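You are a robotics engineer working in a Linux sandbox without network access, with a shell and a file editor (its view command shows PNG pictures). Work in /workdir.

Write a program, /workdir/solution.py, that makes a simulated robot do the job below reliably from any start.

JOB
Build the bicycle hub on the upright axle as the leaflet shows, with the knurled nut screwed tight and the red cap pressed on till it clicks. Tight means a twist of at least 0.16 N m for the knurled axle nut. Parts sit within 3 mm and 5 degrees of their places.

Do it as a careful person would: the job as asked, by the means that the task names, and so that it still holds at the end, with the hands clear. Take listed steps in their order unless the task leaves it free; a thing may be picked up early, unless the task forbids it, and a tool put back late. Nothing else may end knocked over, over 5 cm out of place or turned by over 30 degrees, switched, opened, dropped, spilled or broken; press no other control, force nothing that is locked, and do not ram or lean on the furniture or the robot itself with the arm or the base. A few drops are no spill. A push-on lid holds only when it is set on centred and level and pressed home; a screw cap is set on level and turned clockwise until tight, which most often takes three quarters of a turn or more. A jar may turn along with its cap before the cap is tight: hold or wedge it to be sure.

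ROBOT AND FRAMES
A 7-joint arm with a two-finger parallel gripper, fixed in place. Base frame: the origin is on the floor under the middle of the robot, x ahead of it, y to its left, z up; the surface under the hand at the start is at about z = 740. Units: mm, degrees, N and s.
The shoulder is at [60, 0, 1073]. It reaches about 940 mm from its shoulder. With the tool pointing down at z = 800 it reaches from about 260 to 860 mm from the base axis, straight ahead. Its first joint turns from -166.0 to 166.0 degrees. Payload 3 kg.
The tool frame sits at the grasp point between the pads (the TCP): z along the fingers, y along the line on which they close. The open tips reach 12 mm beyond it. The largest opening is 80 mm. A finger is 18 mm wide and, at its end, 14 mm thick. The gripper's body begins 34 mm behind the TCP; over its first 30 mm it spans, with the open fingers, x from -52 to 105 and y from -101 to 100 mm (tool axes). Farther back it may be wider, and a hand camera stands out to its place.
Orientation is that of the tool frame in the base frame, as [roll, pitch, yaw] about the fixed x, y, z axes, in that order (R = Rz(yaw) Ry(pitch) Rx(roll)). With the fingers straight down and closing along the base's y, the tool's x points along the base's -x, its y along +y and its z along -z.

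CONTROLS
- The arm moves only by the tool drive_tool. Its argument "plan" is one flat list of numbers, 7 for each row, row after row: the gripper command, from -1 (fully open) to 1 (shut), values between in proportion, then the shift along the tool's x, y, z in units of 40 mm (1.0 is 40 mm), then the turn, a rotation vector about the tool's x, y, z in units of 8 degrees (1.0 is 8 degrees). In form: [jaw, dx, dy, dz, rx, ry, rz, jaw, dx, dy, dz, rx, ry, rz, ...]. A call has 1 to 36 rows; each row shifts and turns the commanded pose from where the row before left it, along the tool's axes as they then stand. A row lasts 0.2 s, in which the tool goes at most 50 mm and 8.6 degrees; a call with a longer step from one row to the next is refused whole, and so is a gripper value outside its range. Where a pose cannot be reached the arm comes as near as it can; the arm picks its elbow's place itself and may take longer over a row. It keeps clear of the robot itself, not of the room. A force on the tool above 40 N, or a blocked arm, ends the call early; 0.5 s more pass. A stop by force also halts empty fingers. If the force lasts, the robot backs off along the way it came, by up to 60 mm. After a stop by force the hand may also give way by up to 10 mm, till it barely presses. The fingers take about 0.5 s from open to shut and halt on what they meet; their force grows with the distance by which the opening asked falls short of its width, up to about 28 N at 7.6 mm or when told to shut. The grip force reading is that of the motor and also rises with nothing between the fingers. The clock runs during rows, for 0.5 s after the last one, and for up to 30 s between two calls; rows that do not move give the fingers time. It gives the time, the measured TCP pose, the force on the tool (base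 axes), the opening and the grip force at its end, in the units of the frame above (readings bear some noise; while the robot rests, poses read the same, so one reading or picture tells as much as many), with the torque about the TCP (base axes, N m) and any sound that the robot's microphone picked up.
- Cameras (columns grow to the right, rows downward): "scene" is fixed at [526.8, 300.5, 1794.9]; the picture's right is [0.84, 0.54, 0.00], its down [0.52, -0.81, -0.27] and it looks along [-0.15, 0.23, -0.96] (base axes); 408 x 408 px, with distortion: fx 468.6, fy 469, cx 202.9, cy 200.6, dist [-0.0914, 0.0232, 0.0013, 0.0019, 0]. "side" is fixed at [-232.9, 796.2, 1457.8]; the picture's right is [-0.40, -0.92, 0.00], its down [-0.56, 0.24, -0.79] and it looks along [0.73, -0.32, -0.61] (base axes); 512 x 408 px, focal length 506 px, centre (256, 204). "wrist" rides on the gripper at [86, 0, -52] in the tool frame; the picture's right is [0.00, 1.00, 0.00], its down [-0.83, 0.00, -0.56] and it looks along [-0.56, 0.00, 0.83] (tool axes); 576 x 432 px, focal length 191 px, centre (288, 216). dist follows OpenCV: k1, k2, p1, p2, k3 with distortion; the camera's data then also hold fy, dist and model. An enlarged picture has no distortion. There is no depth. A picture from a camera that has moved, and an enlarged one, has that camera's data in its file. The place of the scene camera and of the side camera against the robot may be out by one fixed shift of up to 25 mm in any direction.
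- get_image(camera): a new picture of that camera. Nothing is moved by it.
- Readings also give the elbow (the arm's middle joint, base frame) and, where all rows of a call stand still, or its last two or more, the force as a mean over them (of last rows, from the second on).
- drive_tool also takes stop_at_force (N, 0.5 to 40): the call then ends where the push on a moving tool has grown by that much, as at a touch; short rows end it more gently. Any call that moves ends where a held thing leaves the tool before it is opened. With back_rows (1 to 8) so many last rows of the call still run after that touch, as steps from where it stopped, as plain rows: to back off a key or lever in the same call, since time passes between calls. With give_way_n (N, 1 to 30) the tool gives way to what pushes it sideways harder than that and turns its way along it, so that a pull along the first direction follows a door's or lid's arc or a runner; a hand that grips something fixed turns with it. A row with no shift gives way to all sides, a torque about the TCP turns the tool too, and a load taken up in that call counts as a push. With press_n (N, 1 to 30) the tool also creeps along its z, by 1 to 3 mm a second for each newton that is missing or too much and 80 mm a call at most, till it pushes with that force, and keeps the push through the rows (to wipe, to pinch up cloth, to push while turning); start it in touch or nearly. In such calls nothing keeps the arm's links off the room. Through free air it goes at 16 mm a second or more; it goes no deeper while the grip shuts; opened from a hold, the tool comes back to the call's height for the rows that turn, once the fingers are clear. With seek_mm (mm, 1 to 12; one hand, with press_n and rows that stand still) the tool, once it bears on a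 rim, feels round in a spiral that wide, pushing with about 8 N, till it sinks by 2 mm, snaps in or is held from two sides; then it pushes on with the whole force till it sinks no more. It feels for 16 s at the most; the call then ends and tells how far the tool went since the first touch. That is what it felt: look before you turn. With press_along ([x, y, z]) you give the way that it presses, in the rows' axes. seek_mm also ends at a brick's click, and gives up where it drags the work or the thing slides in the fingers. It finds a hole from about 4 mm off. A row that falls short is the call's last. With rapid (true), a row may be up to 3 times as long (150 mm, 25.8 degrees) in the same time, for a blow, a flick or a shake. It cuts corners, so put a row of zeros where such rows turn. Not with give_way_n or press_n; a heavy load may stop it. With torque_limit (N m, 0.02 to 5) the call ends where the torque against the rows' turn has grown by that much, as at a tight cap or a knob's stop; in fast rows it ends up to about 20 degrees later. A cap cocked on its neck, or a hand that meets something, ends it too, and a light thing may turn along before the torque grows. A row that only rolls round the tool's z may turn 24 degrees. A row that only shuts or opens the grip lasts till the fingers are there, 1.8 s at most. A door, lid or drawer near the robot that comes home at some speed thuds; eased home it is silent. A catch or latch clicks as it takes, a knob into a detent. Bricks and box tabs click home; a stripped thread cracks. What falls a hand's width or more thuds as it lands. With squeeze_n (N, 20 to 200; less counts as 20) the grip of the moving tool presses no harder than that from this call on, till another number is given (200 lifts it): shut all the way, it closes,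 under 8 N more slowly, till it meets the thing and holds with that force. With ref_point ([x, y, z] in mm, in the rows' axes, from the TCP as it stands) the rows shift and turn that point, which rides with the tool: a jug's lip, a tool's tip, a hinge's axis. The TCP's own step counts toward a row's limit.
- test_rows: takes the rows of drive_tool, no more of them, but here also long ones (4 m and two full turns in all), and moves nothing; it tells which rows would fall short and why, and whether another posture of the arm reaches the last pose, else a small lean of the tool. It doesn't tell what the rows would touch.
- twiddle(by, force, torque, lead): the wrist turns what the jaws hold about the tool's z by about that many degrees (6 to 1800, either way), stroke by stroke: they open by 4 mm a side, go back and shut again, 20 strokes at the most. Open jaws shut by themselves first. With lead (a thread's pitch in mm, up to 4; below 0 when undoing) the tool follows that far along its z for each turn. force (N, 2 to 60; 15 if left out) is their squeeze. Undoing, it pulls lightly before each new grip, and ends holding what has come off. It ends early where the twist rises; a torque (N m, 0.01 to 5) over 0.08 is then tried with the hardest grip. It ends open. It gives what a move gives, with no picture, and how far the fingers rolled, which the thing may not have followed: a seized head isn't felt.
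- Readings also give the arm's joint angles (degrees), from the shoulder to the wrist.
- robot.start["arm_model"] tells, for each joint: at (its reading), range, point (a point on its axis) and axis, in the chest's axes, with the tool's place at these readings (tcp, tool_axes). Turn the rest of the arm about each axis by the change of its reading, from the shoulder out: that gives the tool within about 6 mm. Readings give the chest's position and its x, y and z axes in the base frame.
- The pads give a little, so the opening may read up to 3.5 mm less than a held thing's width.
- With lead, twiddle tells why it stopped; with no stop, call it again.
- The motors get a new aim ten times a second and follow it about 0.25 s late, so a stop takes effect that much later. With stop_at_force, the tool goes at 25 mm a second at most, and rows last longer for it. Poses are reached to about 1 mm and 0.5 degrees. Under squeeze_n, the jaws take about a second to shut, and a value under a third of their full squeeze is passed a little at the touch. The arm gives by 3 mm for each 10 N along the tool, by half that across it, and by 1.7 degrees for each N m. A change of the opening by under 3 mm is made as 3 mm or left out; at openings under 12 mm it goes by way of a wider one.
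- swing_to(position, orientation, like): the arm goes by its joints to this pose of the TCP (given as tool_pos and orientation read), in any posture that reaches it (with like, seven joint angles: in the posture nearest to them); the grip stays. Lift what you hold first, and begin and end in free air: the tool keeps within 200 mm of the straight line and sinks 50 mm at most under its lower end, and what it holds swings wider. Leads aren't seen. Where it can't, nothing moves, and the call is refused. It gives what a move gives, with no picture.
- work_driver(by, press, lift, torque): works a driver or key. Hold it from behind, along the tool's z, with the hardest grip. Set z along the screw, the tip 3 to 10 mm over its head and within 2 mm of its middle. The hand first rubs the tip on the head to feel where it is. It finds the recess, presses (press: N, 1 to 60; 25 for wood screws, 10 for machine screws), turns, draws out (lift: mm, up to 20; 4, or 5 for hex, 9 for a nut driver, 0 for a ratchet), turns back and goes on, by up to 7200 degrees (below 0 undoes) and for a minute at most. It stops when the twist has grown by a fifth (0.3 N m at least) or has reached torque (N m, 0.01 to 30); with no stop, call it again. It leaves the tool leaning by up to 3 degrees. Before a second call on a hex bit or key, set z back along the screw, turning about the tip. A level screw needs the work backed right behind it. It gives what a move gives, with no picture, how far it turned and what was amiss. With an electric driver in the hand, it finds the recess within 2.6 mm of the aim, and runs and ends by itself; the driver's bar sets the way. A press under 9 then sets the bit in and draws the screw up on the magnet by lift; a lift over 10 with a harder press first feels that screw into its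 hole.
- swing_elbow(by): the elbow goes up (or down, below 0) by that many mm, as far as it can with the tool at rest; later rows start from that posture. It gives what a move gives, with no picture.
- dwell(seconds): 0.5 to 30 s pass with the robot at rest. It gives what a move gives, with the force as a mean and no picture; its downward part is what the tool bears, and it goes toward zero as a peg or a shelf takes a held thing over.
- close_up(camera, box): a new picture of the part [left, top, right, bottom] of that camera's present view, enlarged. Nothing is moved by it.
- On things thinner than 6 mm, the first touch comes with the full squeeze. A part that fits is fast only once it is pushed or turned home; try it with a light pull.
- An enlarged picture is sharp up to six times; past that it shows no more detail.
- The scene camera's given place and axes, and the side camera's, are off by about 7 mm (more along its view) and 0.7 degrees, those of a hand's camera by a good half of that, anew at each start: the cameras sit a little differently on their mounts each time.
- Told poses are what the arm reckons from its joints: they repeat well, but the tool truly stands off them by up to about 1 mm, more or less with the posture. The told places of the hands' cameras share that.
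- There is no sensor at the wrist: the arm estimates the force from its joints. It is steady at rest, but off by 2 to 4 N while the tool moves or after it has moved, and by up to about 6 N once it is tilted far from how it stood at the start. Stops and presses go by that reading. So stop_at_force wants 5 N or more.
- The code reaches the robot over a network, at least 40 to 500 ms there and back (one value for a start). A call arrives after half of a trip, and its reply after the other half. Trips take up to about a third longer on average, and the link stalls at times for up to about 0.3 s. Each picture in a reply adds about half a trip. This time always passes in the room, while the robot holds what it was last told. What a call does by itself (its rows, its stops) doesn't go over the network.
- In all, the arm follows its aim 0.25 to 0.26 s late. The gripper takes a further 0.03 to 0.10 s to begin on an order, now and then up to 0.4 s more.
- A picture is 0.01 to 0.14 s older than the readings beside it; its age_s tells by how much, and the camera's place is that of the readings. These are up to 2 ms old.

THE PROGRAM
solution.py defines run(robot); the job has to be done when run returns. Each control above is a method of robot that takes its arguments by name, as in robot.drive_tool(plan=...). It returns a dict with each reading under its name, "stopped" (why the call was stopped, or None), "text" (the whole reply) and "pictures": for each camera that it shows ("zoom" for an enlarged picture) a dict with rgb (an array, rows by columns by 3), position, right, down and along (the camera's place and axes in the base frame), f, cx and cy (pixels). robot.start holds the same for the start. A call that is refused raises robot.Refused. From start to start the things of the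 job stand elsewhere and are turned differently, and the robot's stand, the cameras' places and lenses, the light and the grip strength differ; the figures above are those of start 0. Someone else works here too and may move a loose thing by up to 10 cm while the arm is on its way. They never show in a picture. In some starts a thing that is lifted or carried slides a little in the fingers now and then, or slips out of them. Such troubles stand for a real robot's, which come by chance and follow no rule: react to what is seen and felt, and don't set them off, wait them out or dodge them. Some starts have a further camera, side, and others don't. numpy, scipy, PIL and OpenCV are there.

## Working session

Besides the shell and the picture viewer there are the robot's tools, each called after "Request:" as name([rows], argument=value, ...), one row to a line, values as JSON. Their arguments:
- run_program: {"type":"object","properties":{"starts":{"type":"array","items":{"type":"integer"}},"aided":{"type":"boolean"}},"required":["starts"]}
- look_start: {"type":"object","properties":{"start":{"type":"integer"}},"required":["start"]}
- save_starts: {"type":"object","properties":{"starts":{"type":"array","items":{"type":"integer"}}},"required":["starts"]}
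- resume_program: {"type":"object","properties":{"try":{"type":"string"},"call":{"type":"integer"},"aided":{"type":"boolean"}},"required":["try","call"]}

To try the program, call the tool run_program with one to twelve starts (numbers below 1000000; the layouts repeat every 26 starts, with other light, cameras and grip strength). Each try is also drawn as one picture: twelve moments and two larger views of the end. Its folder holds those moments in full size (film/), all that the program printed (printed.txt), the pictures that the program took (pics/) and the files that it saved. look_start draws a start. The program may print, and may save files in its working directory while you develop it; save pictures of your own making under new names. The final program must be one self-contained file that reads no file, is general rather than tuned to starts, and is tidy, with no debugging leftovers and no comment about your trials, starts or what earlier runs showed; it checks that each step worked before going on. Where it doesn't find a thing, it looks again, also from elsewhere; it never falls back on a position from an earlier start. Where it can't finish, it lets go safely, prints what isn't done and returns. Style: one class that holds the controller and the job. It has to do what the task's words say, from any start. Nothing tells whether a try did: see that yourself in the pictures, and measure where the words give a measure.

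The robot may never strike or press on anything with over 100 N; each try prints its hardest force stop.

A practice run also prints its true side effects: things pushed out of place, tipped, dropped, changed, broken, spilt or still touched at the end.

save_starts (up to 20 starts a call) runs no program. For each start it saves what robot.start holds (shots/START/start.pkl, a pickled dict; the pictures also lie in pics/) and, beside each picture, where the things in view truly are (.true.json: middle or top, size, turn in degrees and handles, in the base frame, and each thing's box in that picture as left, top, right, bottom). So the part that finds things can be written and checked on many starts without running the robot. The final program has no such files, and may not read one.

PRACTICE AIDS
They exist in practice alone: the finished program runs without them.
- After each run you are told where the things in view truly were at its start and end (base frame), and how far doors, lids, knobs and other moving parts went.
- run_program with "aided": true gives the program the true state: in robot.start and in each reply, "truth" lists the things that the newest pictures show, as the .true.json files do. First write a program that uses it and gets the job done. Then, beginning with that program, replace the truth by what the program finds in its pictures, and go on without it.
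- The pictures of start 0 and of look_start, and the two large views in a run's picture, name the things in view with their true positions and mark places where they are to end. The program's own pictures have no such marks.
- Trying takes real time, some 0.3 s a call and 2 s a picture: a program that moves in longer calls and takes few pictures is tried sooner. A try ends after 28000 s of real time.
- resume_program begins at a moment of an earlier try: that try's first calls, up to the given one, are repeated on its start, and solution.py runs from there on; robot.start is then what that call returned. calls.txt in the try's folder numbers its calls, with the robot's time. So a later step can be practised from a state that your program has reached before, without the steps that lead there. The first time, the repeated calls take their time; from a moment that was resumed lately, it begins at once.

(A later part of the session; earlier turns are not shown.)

```bash
cd /workdir && wc -l src/*.py && cat dev/mk.sh && cat src/a_head.py src/b_vision.py
```

```text
  173 src/a_head.py
  280 src/b_vision.py
  301 src/c_robot.py
   94 src/d_look.py
  343 src/e_job.py
   26 src/x_exp.py
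   18 src/z_collect.py
    7 src/z_dev.py
   28 src/z_e1.py
   12 src/z_exp.py
   38 src/z_tip.py
 1320 total
cd /workdir; cat src/a_head.py src/b_vision.py src/c_robot.py src/d_look.py src/e_job.py dev/devlog.py src/${1:-z_dev}.py > solution.py; python -c "import ast;ast.parse(open('solution.py').read())"
"""Builds the bicycle hub on the upright axle.

The hand camera is calibrated on the four washers of the axle holder, which also gives the axle's
place. Each part is found by its colour, measured from close by, stood upright if it is not,
threaded on the axle and driven home. Touch and sight check every step.

Units are mm, degrees and N. Heights in the tables below count from the table top.
"""
from collections import Counter, namedtuple
from heapq import heappop, heappush
from itertools import permutations, product

import cv2
import numpy as np
from scipy.optimize import least_squares
from scipy.spatial import cKDTree
from scipy.spatial.transform import Rotation

# A hand pose: heading is the way the hand camera faces, lean tips the fingers that way.
Pose = namedtuple('Pose', 'pos heading lean')
# A part: axis points to the end that belongs on top.
Part = namedtuple('Part', 'kind centre axis')
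# A way to take a part: after is the lean to set it down with, or None if it goes straight to the axle.
Grip = namedtuple('Grip', 'part pose off opening after')

UP = np.array([0.0, 0.0, 1.0])
SHOULDER = np.array([60.0, 0.0, 1073.0])
TABLE = 740.0
TIP = 12.0                  # the finger tips reach this far beyond the TCP
PAD = 9.0                   # half the width of a finger
# The wrist and the forearm as balls: how far each lies along the wrist's bending axis, and back toward the elbow.
FOREARM = np.array([(0, 0), (30, 0), (60, 0), (88, 0), (85, 50), (78, 100), (60, 150), (30, 200), (0, 250), (0, 320)])
FOREARM_RADIUS = 52.0

# The axle holder.
PLATE = np.array([45.0, 65.0, 10.0])
BOLTS = np.array([[-31, -51], [-31, 51], [31, 51], [31, -51]], float)
WASHER_RADIUS, WASHER_TOP = 7.0, 11.3
AXLE_TOP, AXLE_TIP = 162.3, 10.0
AXLE = [(25, 10), (25, 22), (14, 22), (14, 35), (6, 35), (6, 150), (5, 150), (5, 165)]

# The parts' outlines as (radius, height over the middle), from the bottom up.
OUTLINES = {
    'spacer': [(9, -6.5), (9, 6.5)],
    'bearing': [(13.5, -4), (13.5, 4)],
    'shell': [(18, -36), (18, -25), (26, -25), (26, -22), (15, -18), (15, 18), (26, 22), (26, 25), (18, 25), (18, 36)],
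    'nut': [(13.5, -6), (13.5, 6)],
    'cap': [(9.5, -7.5), (9.5, 6), (8, 7.5)],
}
SHELL_FLANGE = 23.5
SEAL = [(12, 4)]            # of a bearing only the seal has a colour

# The parts' hues against the table's colour, and the strengths of colour at which to outline them.
# The spacer is black and goes by its darkness.
HUES = {'bearing': (-57, 10), 'shell': (95, 165), 'nut': (-105, -57), 'cap': (-17, 20), 'spacer': (-180, 180)}
STRENGTHS = {'bearing': (0.2, 0.35), 'shell': (0.45, 0.6), 'nut': (0.3, 0.45), 'cap': (0.42, 0.6), 'spacer': (0.7, 0.95, 1.2, 1.45)}

# The leaflet's steps: the part, and the height of its top once it is home.
STEPS = [('spacer', 48), ('bearing', 56), ('shell', 121), ('bearing', 122), ('spacer', 135), ('nut', 148), ('cap', 167.5)]
NUT_TWIST, NUT_PITCH = 0.2, 1.75
HARDEST_PUSH = 33.0
# The leans of the hand to try for a part that the upright hand cannot get at.
LEANS = (0, 2, 4, 8, 12, 18, 25, -2, -4, -8, -15, -22, -29, -36, -44, -52)

# Where the hand looks over the table from: (height, back, left) from the axle, and its turn.
VIEWPOINTS = [(370, 110, 0, 0), (370, 110, 170, -20), (370, 110, -170, 20), (330, 60, 200, -70), (330, 60, -200, 70), (400, 280, 0, 0)]

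# The leaflet leans back on its stand.
LEAFLET_WIDTH, LEAFLET_DEPTH, LEAFLET_HEIGHT = 420.0, 150.0, 262.0
# Its darkest print as (left, right) from its middle, (bottom, top) as shares of its height, and darkness.
LEAFLET_PRINT = [(52, 151, 0.05, 0.27, 1.0), (-130, -75, 0.06, 0.14, 0.8), (-114, -94, 0.14, 0.28, 0.8), (-198, -26, 0.92, 0.98, 0.4),
                 (-188, -130, 0.64, 0.72, 0.8), (-106, 70, 0.61, 0.67, 0.3), (120, 172, 0.64, 0.70, 0.3)]


# ---- geometry ----

def wrap(angle):
    return (angle + 180.0) % 360.0 - 180.0


def turn2(angle):
    c, s = np.cos(np.radians(angle)), np.sin(np.radians(angle))
    return np.array([[c, -s], [s, c]])


def way(angle):
    """The level unit vector that points along a heading."""
    return np.array([np.cos(np.radians(angle)), np.sin(np.radians(angle)), 0.0])


def heading_of(vector):
    return np.degrees(np.arctan2(vector[1], vector[0]))


def azimuth(point):
    """The heading from the shoulder to a point."""
    return heading_of(point[:2] - SHOULDER[:2])


def apart(a, b):
    """The level distance between two points."""
    return np.hypot(a[0] - b[0], a[1] - b[1])


def at(point, z):
    return np.array([point[0], point[1], z], float)


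def raised(pose, by):
    return pose._replace(pos=pose.pos + by * UP)


def attitude(heading, lean):
    return Rotation.from_euler('ZY', [heading, 180.0 - lean], degrees=True).as_matrix()


def tip_depth(lean):
    """How far the lowest edge of the fingers lies under the TCP."""
    return TIP * np.cos(np.radians(lean)) + PAD * abs(np.sin(np.radians(lean)))


def within_reach(pose):
    """Whether the arm's wrist stays short of full stretch."""
    along = attitude(pose.heading, pose.lean)[:, 2]
    arm = pose.pos - 210 * along - SHOULDER
    return np.hypot(arm @ along, np.linalg.norm(np.cross(arm, along)) - 88) < 716


def arm_at(model, angles):
    """Points on the arm's joints, the joints' axes, and the tool's place and axes, at these joint angles."""
    turn, shift, points, axes = np.eye(3), SHOULDER[2] * UP, [], []
    for point, axis, change in zip(model['point'], model['axis'], np.radians(angles - model['at'])):
        points.append(turn @ point + shift)
        axes.append(turn @ axis)
        turn = turn @ cv2.Rodrigues(change * np.array(axis))[0]
        shift = points[-1] - turn @ point
    return np.array(points), np.array(axes), turn @ model['tcp'] + shift, turn @ np.transpose(model['tool_axes'])


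def circle(centre, radius, axis=UP, count=60):
    """Points round a circle, and their outward directions."""
    across = np.cross(axis, [0.6, 0.8, 0.3])
    across /= np.linalg.norm(across)
    angle = np.linspace(0, 2 * np.pi, count, endpoint=False)[:, None]
    outward = np.cos(angle) * across + np.sin(angle) * np.cross(axis, across)
    return centre + radius * outward, outward


def turned_surface(outline, centre, axis=UP):
    """Points, about 6 mm apart, on the surface that an outline sweeps round an axis."""
    rings = [ring for a, b in zip(outline, outline[1:]) for ring in np.linspace(a, b, 2 + int(apart(a, b) / 6))]
    return np.concatenate([circle(centre + height * axis, radius, axis, int(radius) + 5)[0] for radius, height in rings])


def surface(part):
    return turned_surface(OUTLINES[part.kind], part.centre, part.axis)


def half_height(kind):
    return OUTLINES[kind][-1][1]


def widest(kind):
    return max(radius for radius, _ in OUTLINES[kind])


def is_lying(part):
    return abs(part.axis[2]) < 0.5


def is_upright(part):
    return part.axis[2] > 0.5


# ---- pictures ----

def project(pic, points):
    """Pixel positions of points in the base frame."""
    ray = np.asarray(points, float) - pic['position']
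    depth = np.maximum(ray @ pic['along'], 1e-3)
    x, y = ray @ pic['right'] / depth, ray @ pic['down'] / depth
    if 'dist' in pic:
        k1, k2, p1, p2, k3 = pic['dist']
        r2 = np.minimum(x * x + y * y, 4.0)
        k = 1 + r2 * (k1 + r2 * (k2 + r2 * k3))
        x, y = x * k + 2 * p1 * x * y + p2 * (r2 + 2 * x * x), y * k + p1 * (r2 + 2 * y * y) + 2 * p2 * x * y
    return np.stack([pic['cx'] + pic['f'] * x, pic['cy'] + pic.get('fy', pic['f']) * y], -1)


def pixels_per_mm(pic, point):
    return pic['f'] / max((point - pic['position']) @ pic['along'], 1.0)


def inside(pic, uv, margin=0):
    height, width = pic['rgb'].shape[:2]
    return np.all((uv > margin) & (uv < [width - margin, height - margin]), -1)


def sample(image, uv):
    """The image's values at a two-dimensional array of pixel positions."""
    uv = (np.clip(uv, -1e4, 1e4) - 0.5).astype(np.float32)
    return cv2.remap(image, uv[..., 0], uv[..., 1], cv2.INTER_LINEAR, borderMode=cv2.BORDER_REPLICATE)


def remounted(pic, mount):
    """A picture of the hand camera, with the camera's place corrected by a shift and a turn."""
    turn = Rotation.from_rotvec(mount[3:], degrees=True).as_matrix()
    right, down, along = (np.stack([pic['right'], pic['down'], pic['along']], 1) @ turn).T
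    return dict(pic, position=pic['position'] + pic['tool_axes'] @ mount[:3], right=right, down=down, along=along)


def lightness(pic):
    return np.log(pic['rgb'].astype(np.float32)[..., :2].mean(2) + 20)


def level_grid(centre, half, step, z):
    xs, ys = (middle + np.arange(-reach, reach + step, step) for middle, reach in zip(centre, half))
    return np.stack(np.broadcast_arrays(xs[:, None], ys[None, :], z), -1)


def find_plate(pic, centre, half, step):
    """The dark plate with four bright washers, near centre: its middle, heading and washers, or None."""
    grid = level_grid(centre, half, step, centre[2])
    uv = project(pic, grid)
    grey = sample(lightness(pic), uv)
    across = np.arange(-int(13 / step), int(13 / step) + 1) * step
    radius, angle = np.hypot(across[:, None], across), np.arctan2(across[:, None], across)

    def mean(mask):
        return cv2.filter2D(grey, -1, (mask / mask.sum()).astype(np.float32))

    def levels(points):
        return sample(grey, ((points - grid[0, 0, :2]) / step + 0.5)[None, :, ::-1])

    around = [mean((radius > 8.5) & (radius < 11.5) & (np.cos(angle - k * np.pi / 3) > 0.8)) for k in range(6)]
    shine = inside(pic, uv, 2) * (mean(radius < 5) - np.max(around, 0))
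    peaks = (shine > 0.08) & (shine >= cv2.dilate(shine, np.ones((int(12 / step),) * 2)))
    order = np.argsort(-shine[peaks])[:60]
    spots, strength = grid[peaks][order, :2], shine[peaks][order]
    face = np.array([[x, y] for x in (-16, 0, 16) for y in (-56, -44, 44, 56)])
    rim = np.array([[x, y] for x in (-30, 0, 30) for y in (-78, 78)] + [[x, y] for x in (-58, 58) for y in (-50, -25, 25, 50)])
    best, found = 0.0, None
    for first, second in permutations(spots, 2):
        size = apart(first, second) / (2 * BOLTS[2, 1])
        if abs(size - 1) > 0.09:
            continue
        heading = heading_of(second - first) - 90
        axes = turn2(heading) * size
        middle = (first + second) / 2 + axes @ [BOLTS[2, 0], 0]
        gap = np.linalg.norm((middle + BOLTS @ axes.T)[:, None] - spots, axis=2)
        hit = gap.min(1) < 6
        score = strength[gap.argmin(1)][hit].sum()
        if hit.sum() < 3 or score <= best:
            continue
        if np.median(levels(middle + rim @ axes.T)) - np.percentile(levels(middle + face @ axes.T), 75) > 0.3:
            heading = azimuth(middle) + (heading - azimuth(middle) + 90) % 180 - 90
            best, found = score, (middle, heading, middle + size * BOLTS @ turn2(heading).T)
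    return found


def find_edges(pic, image, points, outward, reach):
    """Where the image darkens most on the way out across a circle: pixels, normals and contrast."""
    uv = project(pic, points)
    normal = (np.roll(uv, -1, 0) - np.roll(uv, 1, 0))[:, ::-1] * [1, -1]
    side = np.sign((normal * (project(pic, points + 0.1 * outward) - uv)).sum(1))
    normal *= (side / np.linalg.norm(normal, axis=1))[:, None]
    steps = np.arange(-reach - 1.5, reach + 1.6, 0.5)
    line = sample(image, uv[:, None] + steps[None, :, None] * normal[:, None])
    fall = line[:, :-4] - line[:, 4:]
    rows, peak = np.arange(len(uv)), np.clip(fall.argmax(1), 1, fall.shape[1] - 2)
    before, top, after = (fall[rows, peak + k] for k in (-1, 0, 1))
    shift = steps[peak + 2] + 0.5 * np.clip(0.5 * (before - after) / np.minimum(before - 2 * top + after, -1e-6), -1, 1)
    return uv + shift[:, None] * normal, normal, top * inside(pic, uv, 3)


def fit_washer(pic, centre):
    """The pixel position of the middle of the washer near centre, or None."""
    image = cv2.GaussianBlur(lightness(pic), (0, 0), 0.8)
    scale = pixels_per_mm(pic, centre)

    def rim(x):
        return circle(at(x, centre[2]), x[2])

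    def misfit(x, edge, normal, clear):
        return np.r_[((project(pic, rim(x)[0]) - edge) * normal).sum(1)[clear] / scale, x[2] - WASHER_RADIUS]

    x = at(centre, WASHER_RADIUS)
    for reach in (3.5, 1.5, 0.8):
        edge, normal, contrast = find_edges(pic, image, *rim(x), max(2, reach * scale))
        clear = contrast > max(0.4 * np.percentile(contrast, 75), 0.04)
        if clear.sum() < 30:
            return None
        fit = least_squares(misfit, x, loss='cauchy', f_scale=0.15 * reach, args=(edge, normal, clear))
        x = fit.x
    if (np.abs(fit.fun) < 0.25).sum() < 46 or abs(x[2] - WASHER_RADIUS) > 0.7:
        return None
    return project(pic, at(x, centre[2]))


def fit_mount(sights, guess):
    """Fits the camera's mount (6 numbers) and the plate (x, y, z, heading) to the washers seen.

    Returns the fit and how far each sighting is off it.
    """
    def misses(x):
        out = []
        for pic, bolt, uv in sights:
            pic, point = remounted(pic, x[:6]), at(x[6:8] + turn2(x[9]) @ bolt, x[8])
            out.append((project(pic, point) - uv) / pixels_per_mm(pic, point))
        return np.array(out)

    def misfit(x):
        return np.r_[x[:3] / 6, x[3:6] / 0.4, x[8] - TABLE - WASHER_TOP, misses(x).ravel() / 0.15]

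    x = least_squares(misfit, guess, loss='soft_l1').x
    return x, np.linalg.norm(misses(x), axis=1)


def leaflet_points(foot, heading, across, up):
    """Points on the leaflet; across counts to the reader's right, up from 0 at its foot to 1 at its top."""
    slope = LEAFLET_DEPTH * way(heading) + LEAFLET_HEIGHT * UP
    return foot + np.multiply.outer(across, way(heading - 90)) + np.multiply.outer(up, slope)



def match_leaflet(pic, axle, facing):
    """The leaflet behind the axle, found by its print: the middle of its foot and its heading, or None."""
    step = 4.0
    across, up = np.meshgrid(np.arange(-440, 441, step), np.linspace(0.02, 0.98, 60))
    sheet = np.abs(across[0]) < LEAFLET_WIDTH / 2
    pattern = np.zeros(across.shape, np.float32)
    for left, right, bottom, top, darkness in LEAFLET_PRINT:
        pattern[(across > left) & (across < right) & (up > bottom) & (up < top)] = -darkness
    grey = cv2.GaussianBlur(pic['rgb'][..., 0].astype(np.float32), (0, 0), 1.5)
    best, found = 0.55, None
    for heading in facing + np.arange(-24, 25, 2.0):
        for behind in np.arange(100, 320, step):
            foot = axle + behind * way(facing)
            seen = sample(grey, project(pic, leaflet_points(foot, heading, across, up)))
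            score = cv2.matchTemplate(seen, pattern[:, sheet], cv2.TM_CCOEFF_NORMED)[0]
            if score.max() > best:
                best, found = score.max(), (foot + step * (score.argmax() - sheet.argmax()) * way(heading - 90), heading)
    return found


def top_view(tiles, heading, z):
    """Pictures from one place, joined to one that looks straight down on the table from there."""
    eye, scale = tiles[0]['position'], 1.25
    columns, rows = np.meshgrid(np.arange(1300) + 0.5, np.arange(850) + 0.5)
    view = dict(position=eye, right=way(heading - 90), down=-way(heading), along=-UP, f=scale * (eye[2] - z), cx=650, cy=720)
    points = at(eye, z) + np.stack([columns - view['cx'], rows - view['cy']], -1) @ [view['right'], view['down']] / scale
    rgb = np.full(points.shape, np.median([tile['rgb'] for tile in tiles], (0, 1, 2)), np.uint8)
    for tile in tiles:
        uv = project(tile, points)
        np.copyto(rgb, sample(tile['rgb'], uv), where=inside(tile, uv, 1)[..., None])
    return dict(view, rgb=rgb)


def extents(uv):
    """How far pixel positions reach in each of 24 directions."""
    angle = np.radians(np.arange(0, 360, 15))
    return (uv @ [np.cos(angle), np.sin(angle)]).max(0)


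def covered(pic, solids):
    """Where the picture shows any of the solids, each given by points on it."""
    mask = np.zeros(pic['rgb'].shape[:2], np.uint8)
    for points in solids:
        uv = project(pic, points)[(points - pic['position']) @ pic['along'] > 20]
        if len(uv):
            cv2.fillConvexPoly(mask, cv2.convexHull(uv.astype(np.int32)), 1)
    return mask > 0


def colours(pic, table):
    """Each pixel's hue, strength of colour and darkness against the table."""
    rgb = cv2.GaussianBlur(pic['rgb'].astype(np.float32), (0, 0), 0.8) / table
    rgb = np.log(rgb / np.percentile(rgb[::4, ::4, 1], 65) + 0.05)
    red, blue = rgb[..., 0] - rgb[..., 1], rgb[..., 2] - rgb[..., 1]
    return np.degrees(np.arctan2(blue, red)), np.hypot(red, blue), -rgb.max(2)


def blobs(tints, kind, scale, hidden):
    """Yields the outlines, in pixels, of the patches that have a part's colour; scale is in pixels per mm."""
    hue, strength, darkness = tints
    speck, gap = (cv2.getStructuringElement(cv2.MORPH_ELLIPSE, (2 * int(size * scale) + 1,) * 2) for size in (0.45, 1.7))
    for level in STRENGTHS[kind]:
        if kind == 'spacer':
            mask = (darkness > level) & (strength < 0.4)
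        else:
            mask = (hue > HUES[kind][0]) & (hue < HUES[kind][1]) & (strength > level)
        mask = cv2.morphologyEx((mask & ~hidden).astype(np.uint8), cv2.MORPH_OPEN, speck)
        for contour in cv2.findContours(cv2.morphologyEx(mask, cv2.MORPH_CLOSE, gap), cv2.RETR_EXTERNAL, cv2.CHAIN_APPROX_SIMPLE)[0]:
            if cv2.minEnclosingCircle(contour)[1] > 3 * scale:
                yield contour[:, 0] + 0.5


def fit_outline(pic, outline, placed, guess, post=0.0):
    """Fits the part placed(x) to an outline; returns the mean misfit in mm and the part.

    post is the radius of what stands in the part and hides some of its far side.
    """
    part = placed(guess)
    rings = np.concatenate([circle(height * UP, radius)[0] for radius, height in (SEAL if part.kind == 'bearing' else OUTLINES[part.kind])])
    beyond, aside = (rings[:, :2] @ turn2(heading_of(part.centre - pic['position']))).T
    rings = rings[(beyond < 0) | (np.abs(aside) >= post)]
    seen, scale = extents(outline) + 0.5, pixels_per_mm(pic, part.centre)
    blur = 0.7 + 0.2 * scale

    def misfit(x):
        _, centre, axis = placed(x)
        axes = cv2.Rodrigues(np.cross(UP, axis) / np.sinc(np.arccos(axis[2]) / np.pi))[0]
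        gaps = extents(project(pic, centre + rings @ axes.T)) - seen
        return (gaps - np.clip(gaps.mean(), -blur, blur)) / scale

    fit = least_squares(misfit, guess, loss='soft_l1', f_scale=0.3, ftol=1e-3)
    return np.abs(fit.fun).mean(), placed(fit.x)


def point_at(pic, uv, z):
    """The point at that height which a pixel shows."""
    ray = pic['along'] + (uv - [pic['cx'], pic['cy']]) @ [pic['right'], pic['down']] / pic['f']
    return pic['position'] + ray * (z - pic['position'][2]) / min(ray[2], -0.05)


def fit_loose(pic, kind, outline, ground):
    """The part, upright or lying, that explains an outline best, after its misfit; None if the size is wrong."""
    middle, radius = cv2.minEnclosingCircle(outline.astype(np.float32))
    spot = point_at(pic, np.array(middle), TABLE + PLATE[2] + half_height(kind))
    size = radius * (pic['along'] @ (spot - pic['position'])) / pic['f']
    if not 0.55 * widest(kind) < size < 1.7 * np.hypot(widest(kind), half_height(kind)):
        return None
    floor = ground(spot)
    misfit, part = fit_outline(pic, outline, lambda x: Part(kind, at(x, floor + half_height(kind)), UP), spot[:2])
    if misfit > 0.08:
        for heading in range(0, 360, 60):
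            other, lying = fit_outline(pic, outline, lambda x: Part(kind, at(x, floor + widest(kind)), way(x[2])), at(spot, heading))
            if 1.3 * other + 0.05 < misfit and (kind != 'bearing' or lying.axis @ (pic['position'] - lying.centre) > 0):
                misfit, part = 1.3 * other + 0.05, lying
    return misfit, part


def turned_by_its_hole(pic, cap, known):
    """The cap with its axis toward the closed end. Where neither end is in plain view, it is as known before."""
    sight = pic['position'] - cap.centre
    slant = cap.axis @ sight / np.linalg.norm(sight)
    if abs(slant) < 0.35:
        flipped = any(other.kind == 'cap' and other.axis @ cap.axis < 0 for other in known)
        return cap._replace(axis=-cap.axis if flipped else cap.axis)
    axis = cap.axis * np.sign(slant)
    end, red = cap.centre + half_height('cap') * axis, np.log(pic['rgb'][..., 0].astype(np.float32) + 5)
    middle, rim = (np.median(sample(red, project(pic, circle(end, radius, axis)[0])[None])) for radius in (3, 7))
    return cap._replace(axis=-axis if rim - middle > 0.25 else axis)
```

```bash
cd /workdir && cat src/c_robot.py src/d_look.py
```

```text
class HubBuilder:
    """The controller and the job."""

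    def __init__(self, robot):
        self.robot = robot
        self.jaw = -1.0
        self.mount = np.zeros(6)    # the hand camera's offset from its given place
        self.axle = None            # the axle's line, at the table top
        self.tip = None             # the same, as the fingers feel it
        self.facing = 0.0           # the heading from the table's front to its back
        self.leaflet = None         # the middle of its foot, and its heading
        self.colour = None          # the table's, in the hand camera
        self.loose = []             # the parts on the table
        self.fitted = []            # the parts on the axle
        self.heard = ''
        self.load = None            # the held part's surface, in the tool frame
        self.note(robot.start)
        self.rebase()
        pic = self.snap()
        self.lens = dict(pic, position=(pic['position'] - self.pos) @ self.axes, tool_axes=np.eye(3),
                         **{name: pic[name] @ self.axes for name in ('right', 'down', 'along')})

    # ---- the arm ----

    def note(self, reply):
        self.reply = reply
        self.pos = np.array(reply['tool_pos'], float)
        self.axes = Rotation.from_euler('xyz', reply['orientation'], degrees=True).as_matrix()
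        self.width = reply['width']
        return reply

    def rebase(self):
        """Takes the measured pose for the commanded one, from which the rows of a call count."""
        heading = heading_of(self.axes[:, 1]) - 90
        lean = np.degrees(np.arctan2(self.axes[:, 2] @ way(heading), -self.axes[2, 2]))
        self.aim, self.aim_axes = Pose(self.pos, heading, lean), self.axes

    def rows(self, path, step=40.0, swing=7.0):
        """The rows that take the tool along a path of poses, and the pose that each of them ends at."""
        rows, poses, start, axes = [], [], self.aim, self.aim_axes
        wrist = self.reply['joint angles'][6]
        for goal in path:
            wrist += wrap(azimuth(goal.pos) - azimuth(start.pos))
            turn = wrap(goal.heading - start.heading)
            if abs(turn) > 10 and not -207 < wrist - turn < 117:
                turn -= 360 * np.sign(turn)
            shift, tip = goal.pos - start.pos, goal.lean - start.lean
            count = int(max(np.linalg.norm(shift) / step, np.hypot(turn, tip) / swing)) + 1
            for share in np.arange(1, count + 1) / count:
                poses.append(Pose(start.pos + share * shift, start.heading + share * turn, start.lean + share * tip))
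                after = attitude(*poses[-1][1:])
                roll = Rotation.from_matrix(axes.T @ after).as_rotvec(degrees=True)
                rows.append([self.jaw, *(shift @ axes / count / 40), *(roll / 8)])
                axes = after
            start, wrist = goal, wrist - turn
        return rows, poses

    def still(self, count):
        return [[self.jaw, 0, 0, 0, 0, 0, 0]] * count

    def drive(self, rows, **options):
        """Runs rows; True if nothing stopped them."""
        for first in range(0, len(rows), 36):
            reply = self.note(self.robot.drive_tool(plan=np.ravel(rows[first:first + 36]).tolist(), **options))
            self.heard += str(reply.get('heard', ''))
            if reply['stopped'] or 'leant on' in reply['text'] or 'out of reach' in reply['text']:
                self.rebase()
                return False
        return True

    def move(self, *path, step=40.0, rest=1, **options):
        """Moves along a path of poses; True if nothing stopped the tool."""
        if not self.drive(self.rows(path, step)[0] + self.still(rest), **options):
            return False
        self.aim, self.aim_axes = path[-1], attitude(*path[-1][1:])
        if not options:
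            # In free air the measured pose shows, but for some friction, what the commanded one really is.
            miss, twist = self.pos - self.aim.pos, Rotation.from_matrix(self.axes @ self.aim_axes.T).as_rotvec()
            self.aim = self.aim._replace(pos=self.aim.pos + 0.6 * miss)
            self.aim_axes = Rotation.from_rotvec(0.6 * twist).as_matrix() @ self.aim_axes
            if np.linalg.norm(miss) > 2 or np.linalg.norm(twist) > 0.02:
                self.rebase()
        return True

    def can_follow(self, path):
        """Whether the arm's joints allow a path, and the forearm has room at its end."""
        if self.forearm_gaps(self.rows(path)[1], self.obstacles())[-1] < 4:
            return False
        plan = np.ravel(self.rows(path, step=120.0, swing=20.0)[0])
        try:
            return len(plan) <= 7 * 36 and 'would fall short' not in self.robot.test_rows(plan=plan.tolist())['text']
        except self.robot.Refused:
            return False

    def set_jaws(self, width):
        self.jaw = 1 - width / 40
        if abs(self.width - width) > 1:
            self.drive(self.still(4))

    def lower(self, pose, force, step=3.0):
        """Goes to a pose, or until the push has grown by force; True if the tool met something."""
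        return not self.move(pose, step=step, rest=2, stop_at_force=force)

    def straighten(self):
        """Undoes the drift of the arm's posture; the hand has to be upright and high over the table."""
        if abs(self.reply['joint angles'][2]) > 30:
            toward = azimuth(self.pos)
            like = [toward, -10, 0, 120, 0, 65, wrap(toward - self.aim.heading)]
            try:
                self.note(self.robot.swing_to(position=self.pos.tolist(), orientation=self.reply['orientation'], like=like))
            except self.robot.Refused:
                return
            self.rebase()

    def rise(self, z):
        """Goes straight up to that height, if the tool is under it."""
        if self.pos[2] < z - 1:
            self.move(self.aim._replace(pos=at(self.pos, z)), step=25.0)

    # ---- keeping clear ----

    def hand_boxes(self, width):
        """The hand as boxes in the tool frame: their low corners and their high corners."""
        half = width / 2
        boxes = np.array([
            [(-PAD, half, -TIP), (PAD, half + 15, TIP)], [(-PAD, -half - 15, -TIP), (PAD, -half, TIP)],
            [(-11, half, -34), (11, half + 27, -TIP)], [(-11, -half - 27, -34), (11, -half, -TIP)],
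            [(-24, -101, -50), (24, 101, -34)], [(-31, -104, -105), (31, 104, -50)],
            [(-53, -18, -95), (-24, 18, -45)], [(-55, -55, -270), (55, 55, -105)],
            [(24, -12, -100), (90, 12, -58)], [(72, -16, -85), (96, 16, -44)], [(90, -16, -85), (108, 16, -58)]], float)
        boxes[-2:] += self.mount[:3]
        return boxes[:, 0], boxes[:, 1]

    def bolts(self):
        return self.axle[:2] + BOLTS @ turn2(self.facing).T

    def obstacles(self, but=None):
        """Points on all that stands on the table."""
        plate = level_grid((0, 0), PLATE[:2], 10.0, 0.0).reshape(-1, 3)[:, :2] @ turn2(self.facing).T
        points = [self.axle + np.c_[plate, np.full(len(plate), PLATE[2])], turned_surface(AXLE, self.axle)]
        points += [circle(self.axle[2] * UP + at(bolt, 16), 5, count=6)[0] for bolt in self.bolts()]
        points += [surface(part) for part in self.loose + self.fitted if but is None or apart(part.centre, but.centre) > 1]
        foot, heading = self.leaflet
        across, up = np.meshgrid(np.linspace(-0.5, 0.5, 36) * (LEAFLET_WIDTH + 12), np.linspace(0, 1.02, 28))
        points.append(leaflet_points(foot - 8 * way(heading), heading, across.ravel(), up.ravel()))
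        return np.concatenate(points)

    def clearance(self, poses, points, width, load=None):
        """The least distance from the hand, and from a load in it, to the points; from the hand's body to the table."""
        low, high = self.hand_boxes(width)
        if load is not None:
            low, high = np.vstack([low, load.min(0)]), np.vstack([high, load.max(0)])
        middle, half = (low + high) / 2, (high - low) / 2
        least = 50.0
        for pose in poses:
            axes = attitude(pose.heading, pose.lean)
            local = (points - pose.pos) @ axes
            local = local[np.all((local > low.min(0) - least) & (local < high.max(0) + least), 1)]
            gaps = np.linalg.norm(np.maximum(np.abs(local[:, None] - middle) - half, 0), axis=2)
            bottoms = pose.pos[2] + middle @ axes[2] - half @ np.abs(axes[2])
            least = min(least, gaps.min(initial=least), bottoms[4:11].min() - self.axle[2])
        return least

    def forearm_gaps(self, poses, points):
        """The distance from the wrist and the forearm to the points at each pose, as the joints follow by the least motion."""
        angles, balls = np.array(self.reply['joint angles'], float), []
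        for pose in poses:
            goal = attitude(pose.heading, pose.lean)
            for _ in range(3):
                joints, axes, tcp, tool = arm_at(self.robot.start['arm_model'], angles)
                miss = np.r_[(pose.pos - tcp) / 1000, cv2.Rodrigues(goal @ tool.T)[0].ravel()]
                jacobian = np.c_[np.cross(axes, (tcp - joints) / 1000), axes].T
                angles += np.degrees(jacobian.T @ np.linalg.solve(jacobian @ jacobian.T + 1e-4 * np.eye(6), miss))
            bend = (joints[4] + tcp - 207 * tool[:, 2]) / 2
            balls.append(np.vstack([joints[4] + FOREARM @ [axes[5], -axes[4]], bend]))
        return cKDTree(points).query(balls)[0].min(1) - FOREARM_RADIUS

    def route(self, goal):
        """A path up, across and down to a pose, over all loose parts but no higher than need be; None if there is none."""
        def upright(pose):
            beyond = max(apart(pose.pos, SHOULDER) - 740, 0)
            return Pose(pose.pos - beyond * way(azimuth(pose.pos)), pose.heading, 0.0)

        points, width = self.obstacles(), max(self.width, 40 * (1 - self.jaw))
        hang = TIP if self.load is None else max(self.load[:, 2].max(), TIP)
        for z in self.axle[2] + hang + np.arange(82, 400, 25):
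            first, last = (pose._replace(pos=at(pose.pos, max(z, pose.pos[2]))) for pose in (self.aim, goal))
            far = abs(wrap(last.heading - first.heading)) > 20 or abs(last.pos[2] - first.pos[2]) > 100
            across = [first, *(upright(pose) for pose in (first, last) if far and abs(pose.lean) > 3), last]
            poses, up = self.rows(across, step=20.0)[1], len(self.rows([first], step=20.0)[1])
            if self.clearance(poses[up:], points, width, self.load) > 18 and self.forearm_gaps(poses, points)[up:].min() > 20:
                return across + [goal]
        return None

    def go(self, goal):
        """Travels to a pose in free air; True if the tool got there."""
        path = self.route(goal)
        if path is None or not self.move(*path):
            return False
        if np.linalg.norm(self.pos - goal.pos) > 2.0:
            self.move(goal)
        return np.linalg.norm(self.pos - goal.pos) < 3.0

    def can_descend(self, pose, above):
        """Whether the arm can get to that far above a pose and come down to it."""
        if self.forearm_gaps(self.rows([pose], step=200.0, swing=20.0)[1], self.obstacles())[-1] < 0:
            return False
        path = self.route(raised(pose, above))
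        return path is not None and self.can_follow(path + [pose])

    # ---- looking ----

    def snap(self):
        return remounted(dict(self.robot.get_image(camera='wrist')['pictures']['wrist'], tool_axes=self.axes), self.mount)

    def enlarge(self, middle, half):
        """An enlarged picture of the hand camera, as the robot gives it."""
        size = np.array(self.lens['rgb'].shape[1::-1])
        half = np.clip(half, size[0] / 12, size[0] / 2 - 1) * size / size[0]
        middle = np.clip(middle, half, size - half)
        box = np.r_[middle - half, middle + half].tolist()
        return dict(self.robot.close_up(camera='wrist', box=box)['pictures']['zoom'], tool_axes=self.axes)

    def zoom(self, point, span):
        """An enlarged picture that reaches span to either side of a point, as the robot gives it."""
        lens, local = remounted(self.lens, self.mount), (point - self.pos) @ self.axes
        return self.enlarge(project(lens, local), span * pixels_per_mm(lens, local))

    def spot_plate(self):
        """The plate's rough place and heading, from the fixed cameras or else from the hand's."""
        region = np.array([550.0, 0.0, TABLE + WASHER_TOP]), (550, 900), 1.5
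        for camera in ('scene', 'side'):
            pic = self.robot.start['pictures'].get(camera)
            plate = pic and find_plate(pic, *region)
            if plate:
                yield plate
        here = azimuth(self.pos)
        for heading in sorted((-60, -30, 0, 30, 60), key=lambda heading: abs(heading - here)):
            self.rise(TABLE + 370)
            self.move(Pose(at(SHOULDER + 480 * way(heading), TABLE + 370), heading, 0.0))
            plate = find_plate(remounted(self.zoom(at(SHOULDER + 600 * way(heading), TABLE), 330), self.mount), *region)
            if plate:
                yield plate

    def find_axle(self):
        """Looks at the plate's washers from several sides, which gives both the axle's and the camera's place."""
        views = [(60, 290, 0, 0), (0, 215, -80, 0), (0, 215, 0, 20), (0, 215, 90, 0), (0, 215, 45, -15), (0, 200, 0, 0),
                 (20, 230, -40, 10), (20, 230, 70, 10), (-20, 220, 130, 0)]
        for middle, heading, _ in self.spot_plate():
            x, sights = np.r_[np.zeros(6), middle, TABLE + WASHER_TOP, heading], []
            for count, (back, height, turn, lean) in enumerate(views, 1):
                self.move(Pose(at(x[6:8], TABLE + height) - back * way(x[9]), x[9] + turn, lean), rest=2)
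                raw = self.zoom(x[6:9], 95 if sights else 140)
                pic = remounted(raw, x[:6])
                plate = find_plate(pic, x[6:9], (120, 120), 1.0)
                if plate:
                    washers = [(bolt, fit_washer(pic, at(guess, x[8]))) for bolt, guess in zip(BOLTS, plate[2])]
                    sights += [(raw, bolt, uv) for bolt, uv in washers if uv is not None]
                if not sights:
                    break
                x, misses = fit_mount(sights, x)
                if count >= 6 and (misses < 0.4).sum() >= max(16, 0.7 * len(sights)):
                    x, _ = fit_mount([sight for sight, miss in zip(sights, misses) if miss < 0.4], x)
                    self.mount, self.axle, self.facing = x[:6], at(x[6:8], x[8] - WASHER_TOP), x[9]
                    self.tip = self.axle.copy()
                    return
        raise RuntimeError('the axle holder was not found')

    def feel_axle(self):
        """Shuts the fingers on the axle's tip from two sides, which centres the hand on it, and touches its top."""
        self.set_jaws(30)
        for turn in (90, 0):
            pose = self.over_axle(AXLE_TOP + 1, turn=turn)
            self.move(raised(pose, 25))
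            blocked = self.lower(pose, 8, step=5.0)
            self.set_jaws(0)
            if blocked or not self.holds(AXLE_TIP):
                self.set_jaws(30)
                raise RuntimeError('the axle is not where its holder was seen')
            across = way(pose.heading + 90)
            self.robot.say('felt', (self.pos - self.axle) @ across)
            self.tip = self.tip + (self.pos - self.tip) @ across * across
            self.set_jaws(30)
            self.move(raised(pose, 25))
        self.set_jaws(0)
        if not self.lower(pose._replace(pos=self.tip + (AXLE_TOP + TIP - 8) * UP), 6, step=1.5):
            raise RuntimeError('the top of the axle was not felt')
        self.tip[2] = self.pos[2] - TIP - AXLE_TOP
        self.robot.say('top', self.tip[2], self.axle[2])
        self.rise(self.pos[2] + 30)

    def over_axle(self, height, back=0.0, left=0.0, turn=0.0, lean=0.0):
        """A pose given in the table's own directions."""
        return Pose(self.axle + height * UP - back * way(self.facing) + left * way(self.facing + 90), self.facing + turn, lean)

    def ground(self, point):
        """The height of what a part at that place stands on: the plate or the table."""
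        on_plate = np.all(np.abs((point[:2] - self.axle[:2]) @ turn2(self.facing)) < PLATE[:2])
        return self.axle[2] + on_plate * PLATE[2]


    def find_leaflet(self):
        """Finds the leaflet, which the arm has to keep clear of."""
        for left, turn in ((0, 0), (100, 15), (-100, -15)):
            self.move(self.over_axle(300, 60, left, turn, lean=38))
            pic = remounted(self.enlarge(np.array([288, 190]), 200), self.mount)
            self.leaflet = match_leaflet(pic, self.axle, self.facing)
            if self.leaflet:
                return
        raise RuntimeError('the leaflet was not found')

    def fingers(self):
        """The corners of the fingers' boxes, a little enlarged."""
        low, high = self.hand_boxes(self.width)
        return [self.pos + np.array(list(product(*zip(a - 3, b + 3)))) @ self.axes.T for a, b in zip(low[:4], high[:4])]

    def parts_in(self, pic, kinds, tolerance):
        """The loose parts of those kinds that a picture shows, the best fitting first."""
        stack = [surface(part) for part in self.fitted] + [turned_surface(AXLE[:4], self.axle), turned_surface(AXLE[4:], self.axle)]
        hidden, tints = covered(pic, self.fingers() + stack), colours(pic, self.colour)
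        behind = covered(pic, [leaflet_points(*self.leaflet, *np.reshape(np.mgrid[-215:216:43, 0:1.01:0.1], (2, -1)))])
        scale = pixels_per_mm(pic, point_at(pic, np.array(pic['rgb'].shape[1::-1]) / 2, TABLE))
        fits, found = [], []
        for kind in kinds:
            for outline in blobs(tints, kind, scale, hidden):
                column, row = outline.mean(0).astype(int)
                if inside(pic, outline, 2).all() and not behind[row, column]:
                    fits.append(fit_loose(pic, kind, outline, self.ground))
        for misfit, part in sorted(filter(None, fits), key=lambda fit: fit[0]):
            alone = all(apart(part.centre, other.centre) > 0.8 * max(widest(part.kind), widest(other.kind)) + 5 for other in found)
            alone = alone and all(apart(part.centre, bolt) > 12 for bolt in self.bolts())
            if alone and misfit < tolerance * widest(part.kind) and apart(part.centre, SHOULDER) < 920:
                found.append(turned_by_its_hole(pic, part, self.loose) if part.kind == 'cap' else part)
                self.robot.say('seen', part.kind, part.centre.round(1), found[-1].axis.round(2), round(misfit, 2))
        return found

    def forget(self, part):
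        self.loose = [other for other in self.loose if other.kind != part.kind or apart(other.centre, part.centre) > 12]

    def remember(self, parts):
        for part in parts:
            self.forget(part)
        self.loose += parts

    def survey(self, thorough=False):
        """Looks over the table from all viewpoints, or only until all the parts still to be fitted are seen."""
        wanted, self.loose = Counter(kind for kind, _ in STEPS[len(self.fitted):]), []
        for viewpoint in VIEWPOINTS:
            if self.go(self.over_axle(*viewpoint)) and viewpoint is VIEWPOINTS[0]:
                self.straighten()
            self.set_jaws(80)
            tiles = [remounted(self.enlarge(np.array([u, v]), 100), self.mount) for u in (96, 288, 480) for v in (72, 216)]
            pic = top_view(tiles, self.aim.heading, self.axle[2])
            if self.colour is None:
                self.colour = np.median(pic['rgb'], (0, 1))
            self.remember(self.parts_in(pic, wanted, 0.12))
            if not thorough and not wanted - Counter(part.kind for part in self.loose):
                return

    def inspect(self, part):
        """The part as it looks from close by, or None. Whatever else is under the hand is noted, too."""
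        self.loose += [new for new in self.parts_in(self.snap(), OUTLINES, 0.08)
                       if apart(new.centre, self.pos) < 170 and all(apart(new.centre, old.centre) > 12 for old in self.loose)]
        pic = remounted(self.zoom(part.centre, 30 + widest(part.kind) + half_height(part.kind)), self.mount)
        seen = [other for other in self.parts_in(pic, [part.kind], 0.1) if apart(other.centre, part.centre) < 12][:1]
        self.forget(part)
        self.remember(seen)
        return seen[0] if seen else None

    def look_at_stack(self, placed, guess, post):
        """Yields, from one side of the axle after another, the parts placed(x) that fit what is seen, the best first."""
        kind, centre, _ = placed(guess)
        middle = (centre + self.axle + (AXLE_TOP - half_height(kind)) * UP) / 2
        self.rise(self.axle[2] + AXLE_TOP + 45)
        self.set_jaws(80)
        for turn in (0, 50, -50):
            self.go(Pose(self.axle + 215 * UP - 60 * way(self.facing + turn), self.facing + turn, 0.0))
            pic = remounted(self.zoom(middle, 90), self.mount)
            outlines = blobs(colours(pic, self.colour), kind, pixels_per_mm(pic, middle), covered(pic, self.fingers()))
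            fits = [fit_outline(pic, outline, placed, guess, post) for outline in outlines]
            self.robot.say('tops', kind, [(round(m, 2), (p.centre + half_height(kind) * p.axis - self.axle).round(1).tolist()) for m, p in sorted(fits, key=lambda fit: fit[0])[:1]])
            yield from (part for misfit, part in sorted(fits, key=lambda fit: fit[0]) if misfit < 1.2)

    def top_on_axle(self, kind, home):
        """The height of the top of such a part on the axle, at its seat or over it; None if none is seen there."""
        def placed(x):
            return Part(kind, self.axle + (x[0] - half_height(kind)) * UP, UP)

        for part in self.look_at_stack(placed, [home], post=0.0 if kind == 'cap' else 7.0):
            top = part.centre[2] + half_height(kind) - self.axle[2]
            if home - 6 < top < AXLE_TOP + 2 * half_height(kind) + 3:
                return top
        return None
```

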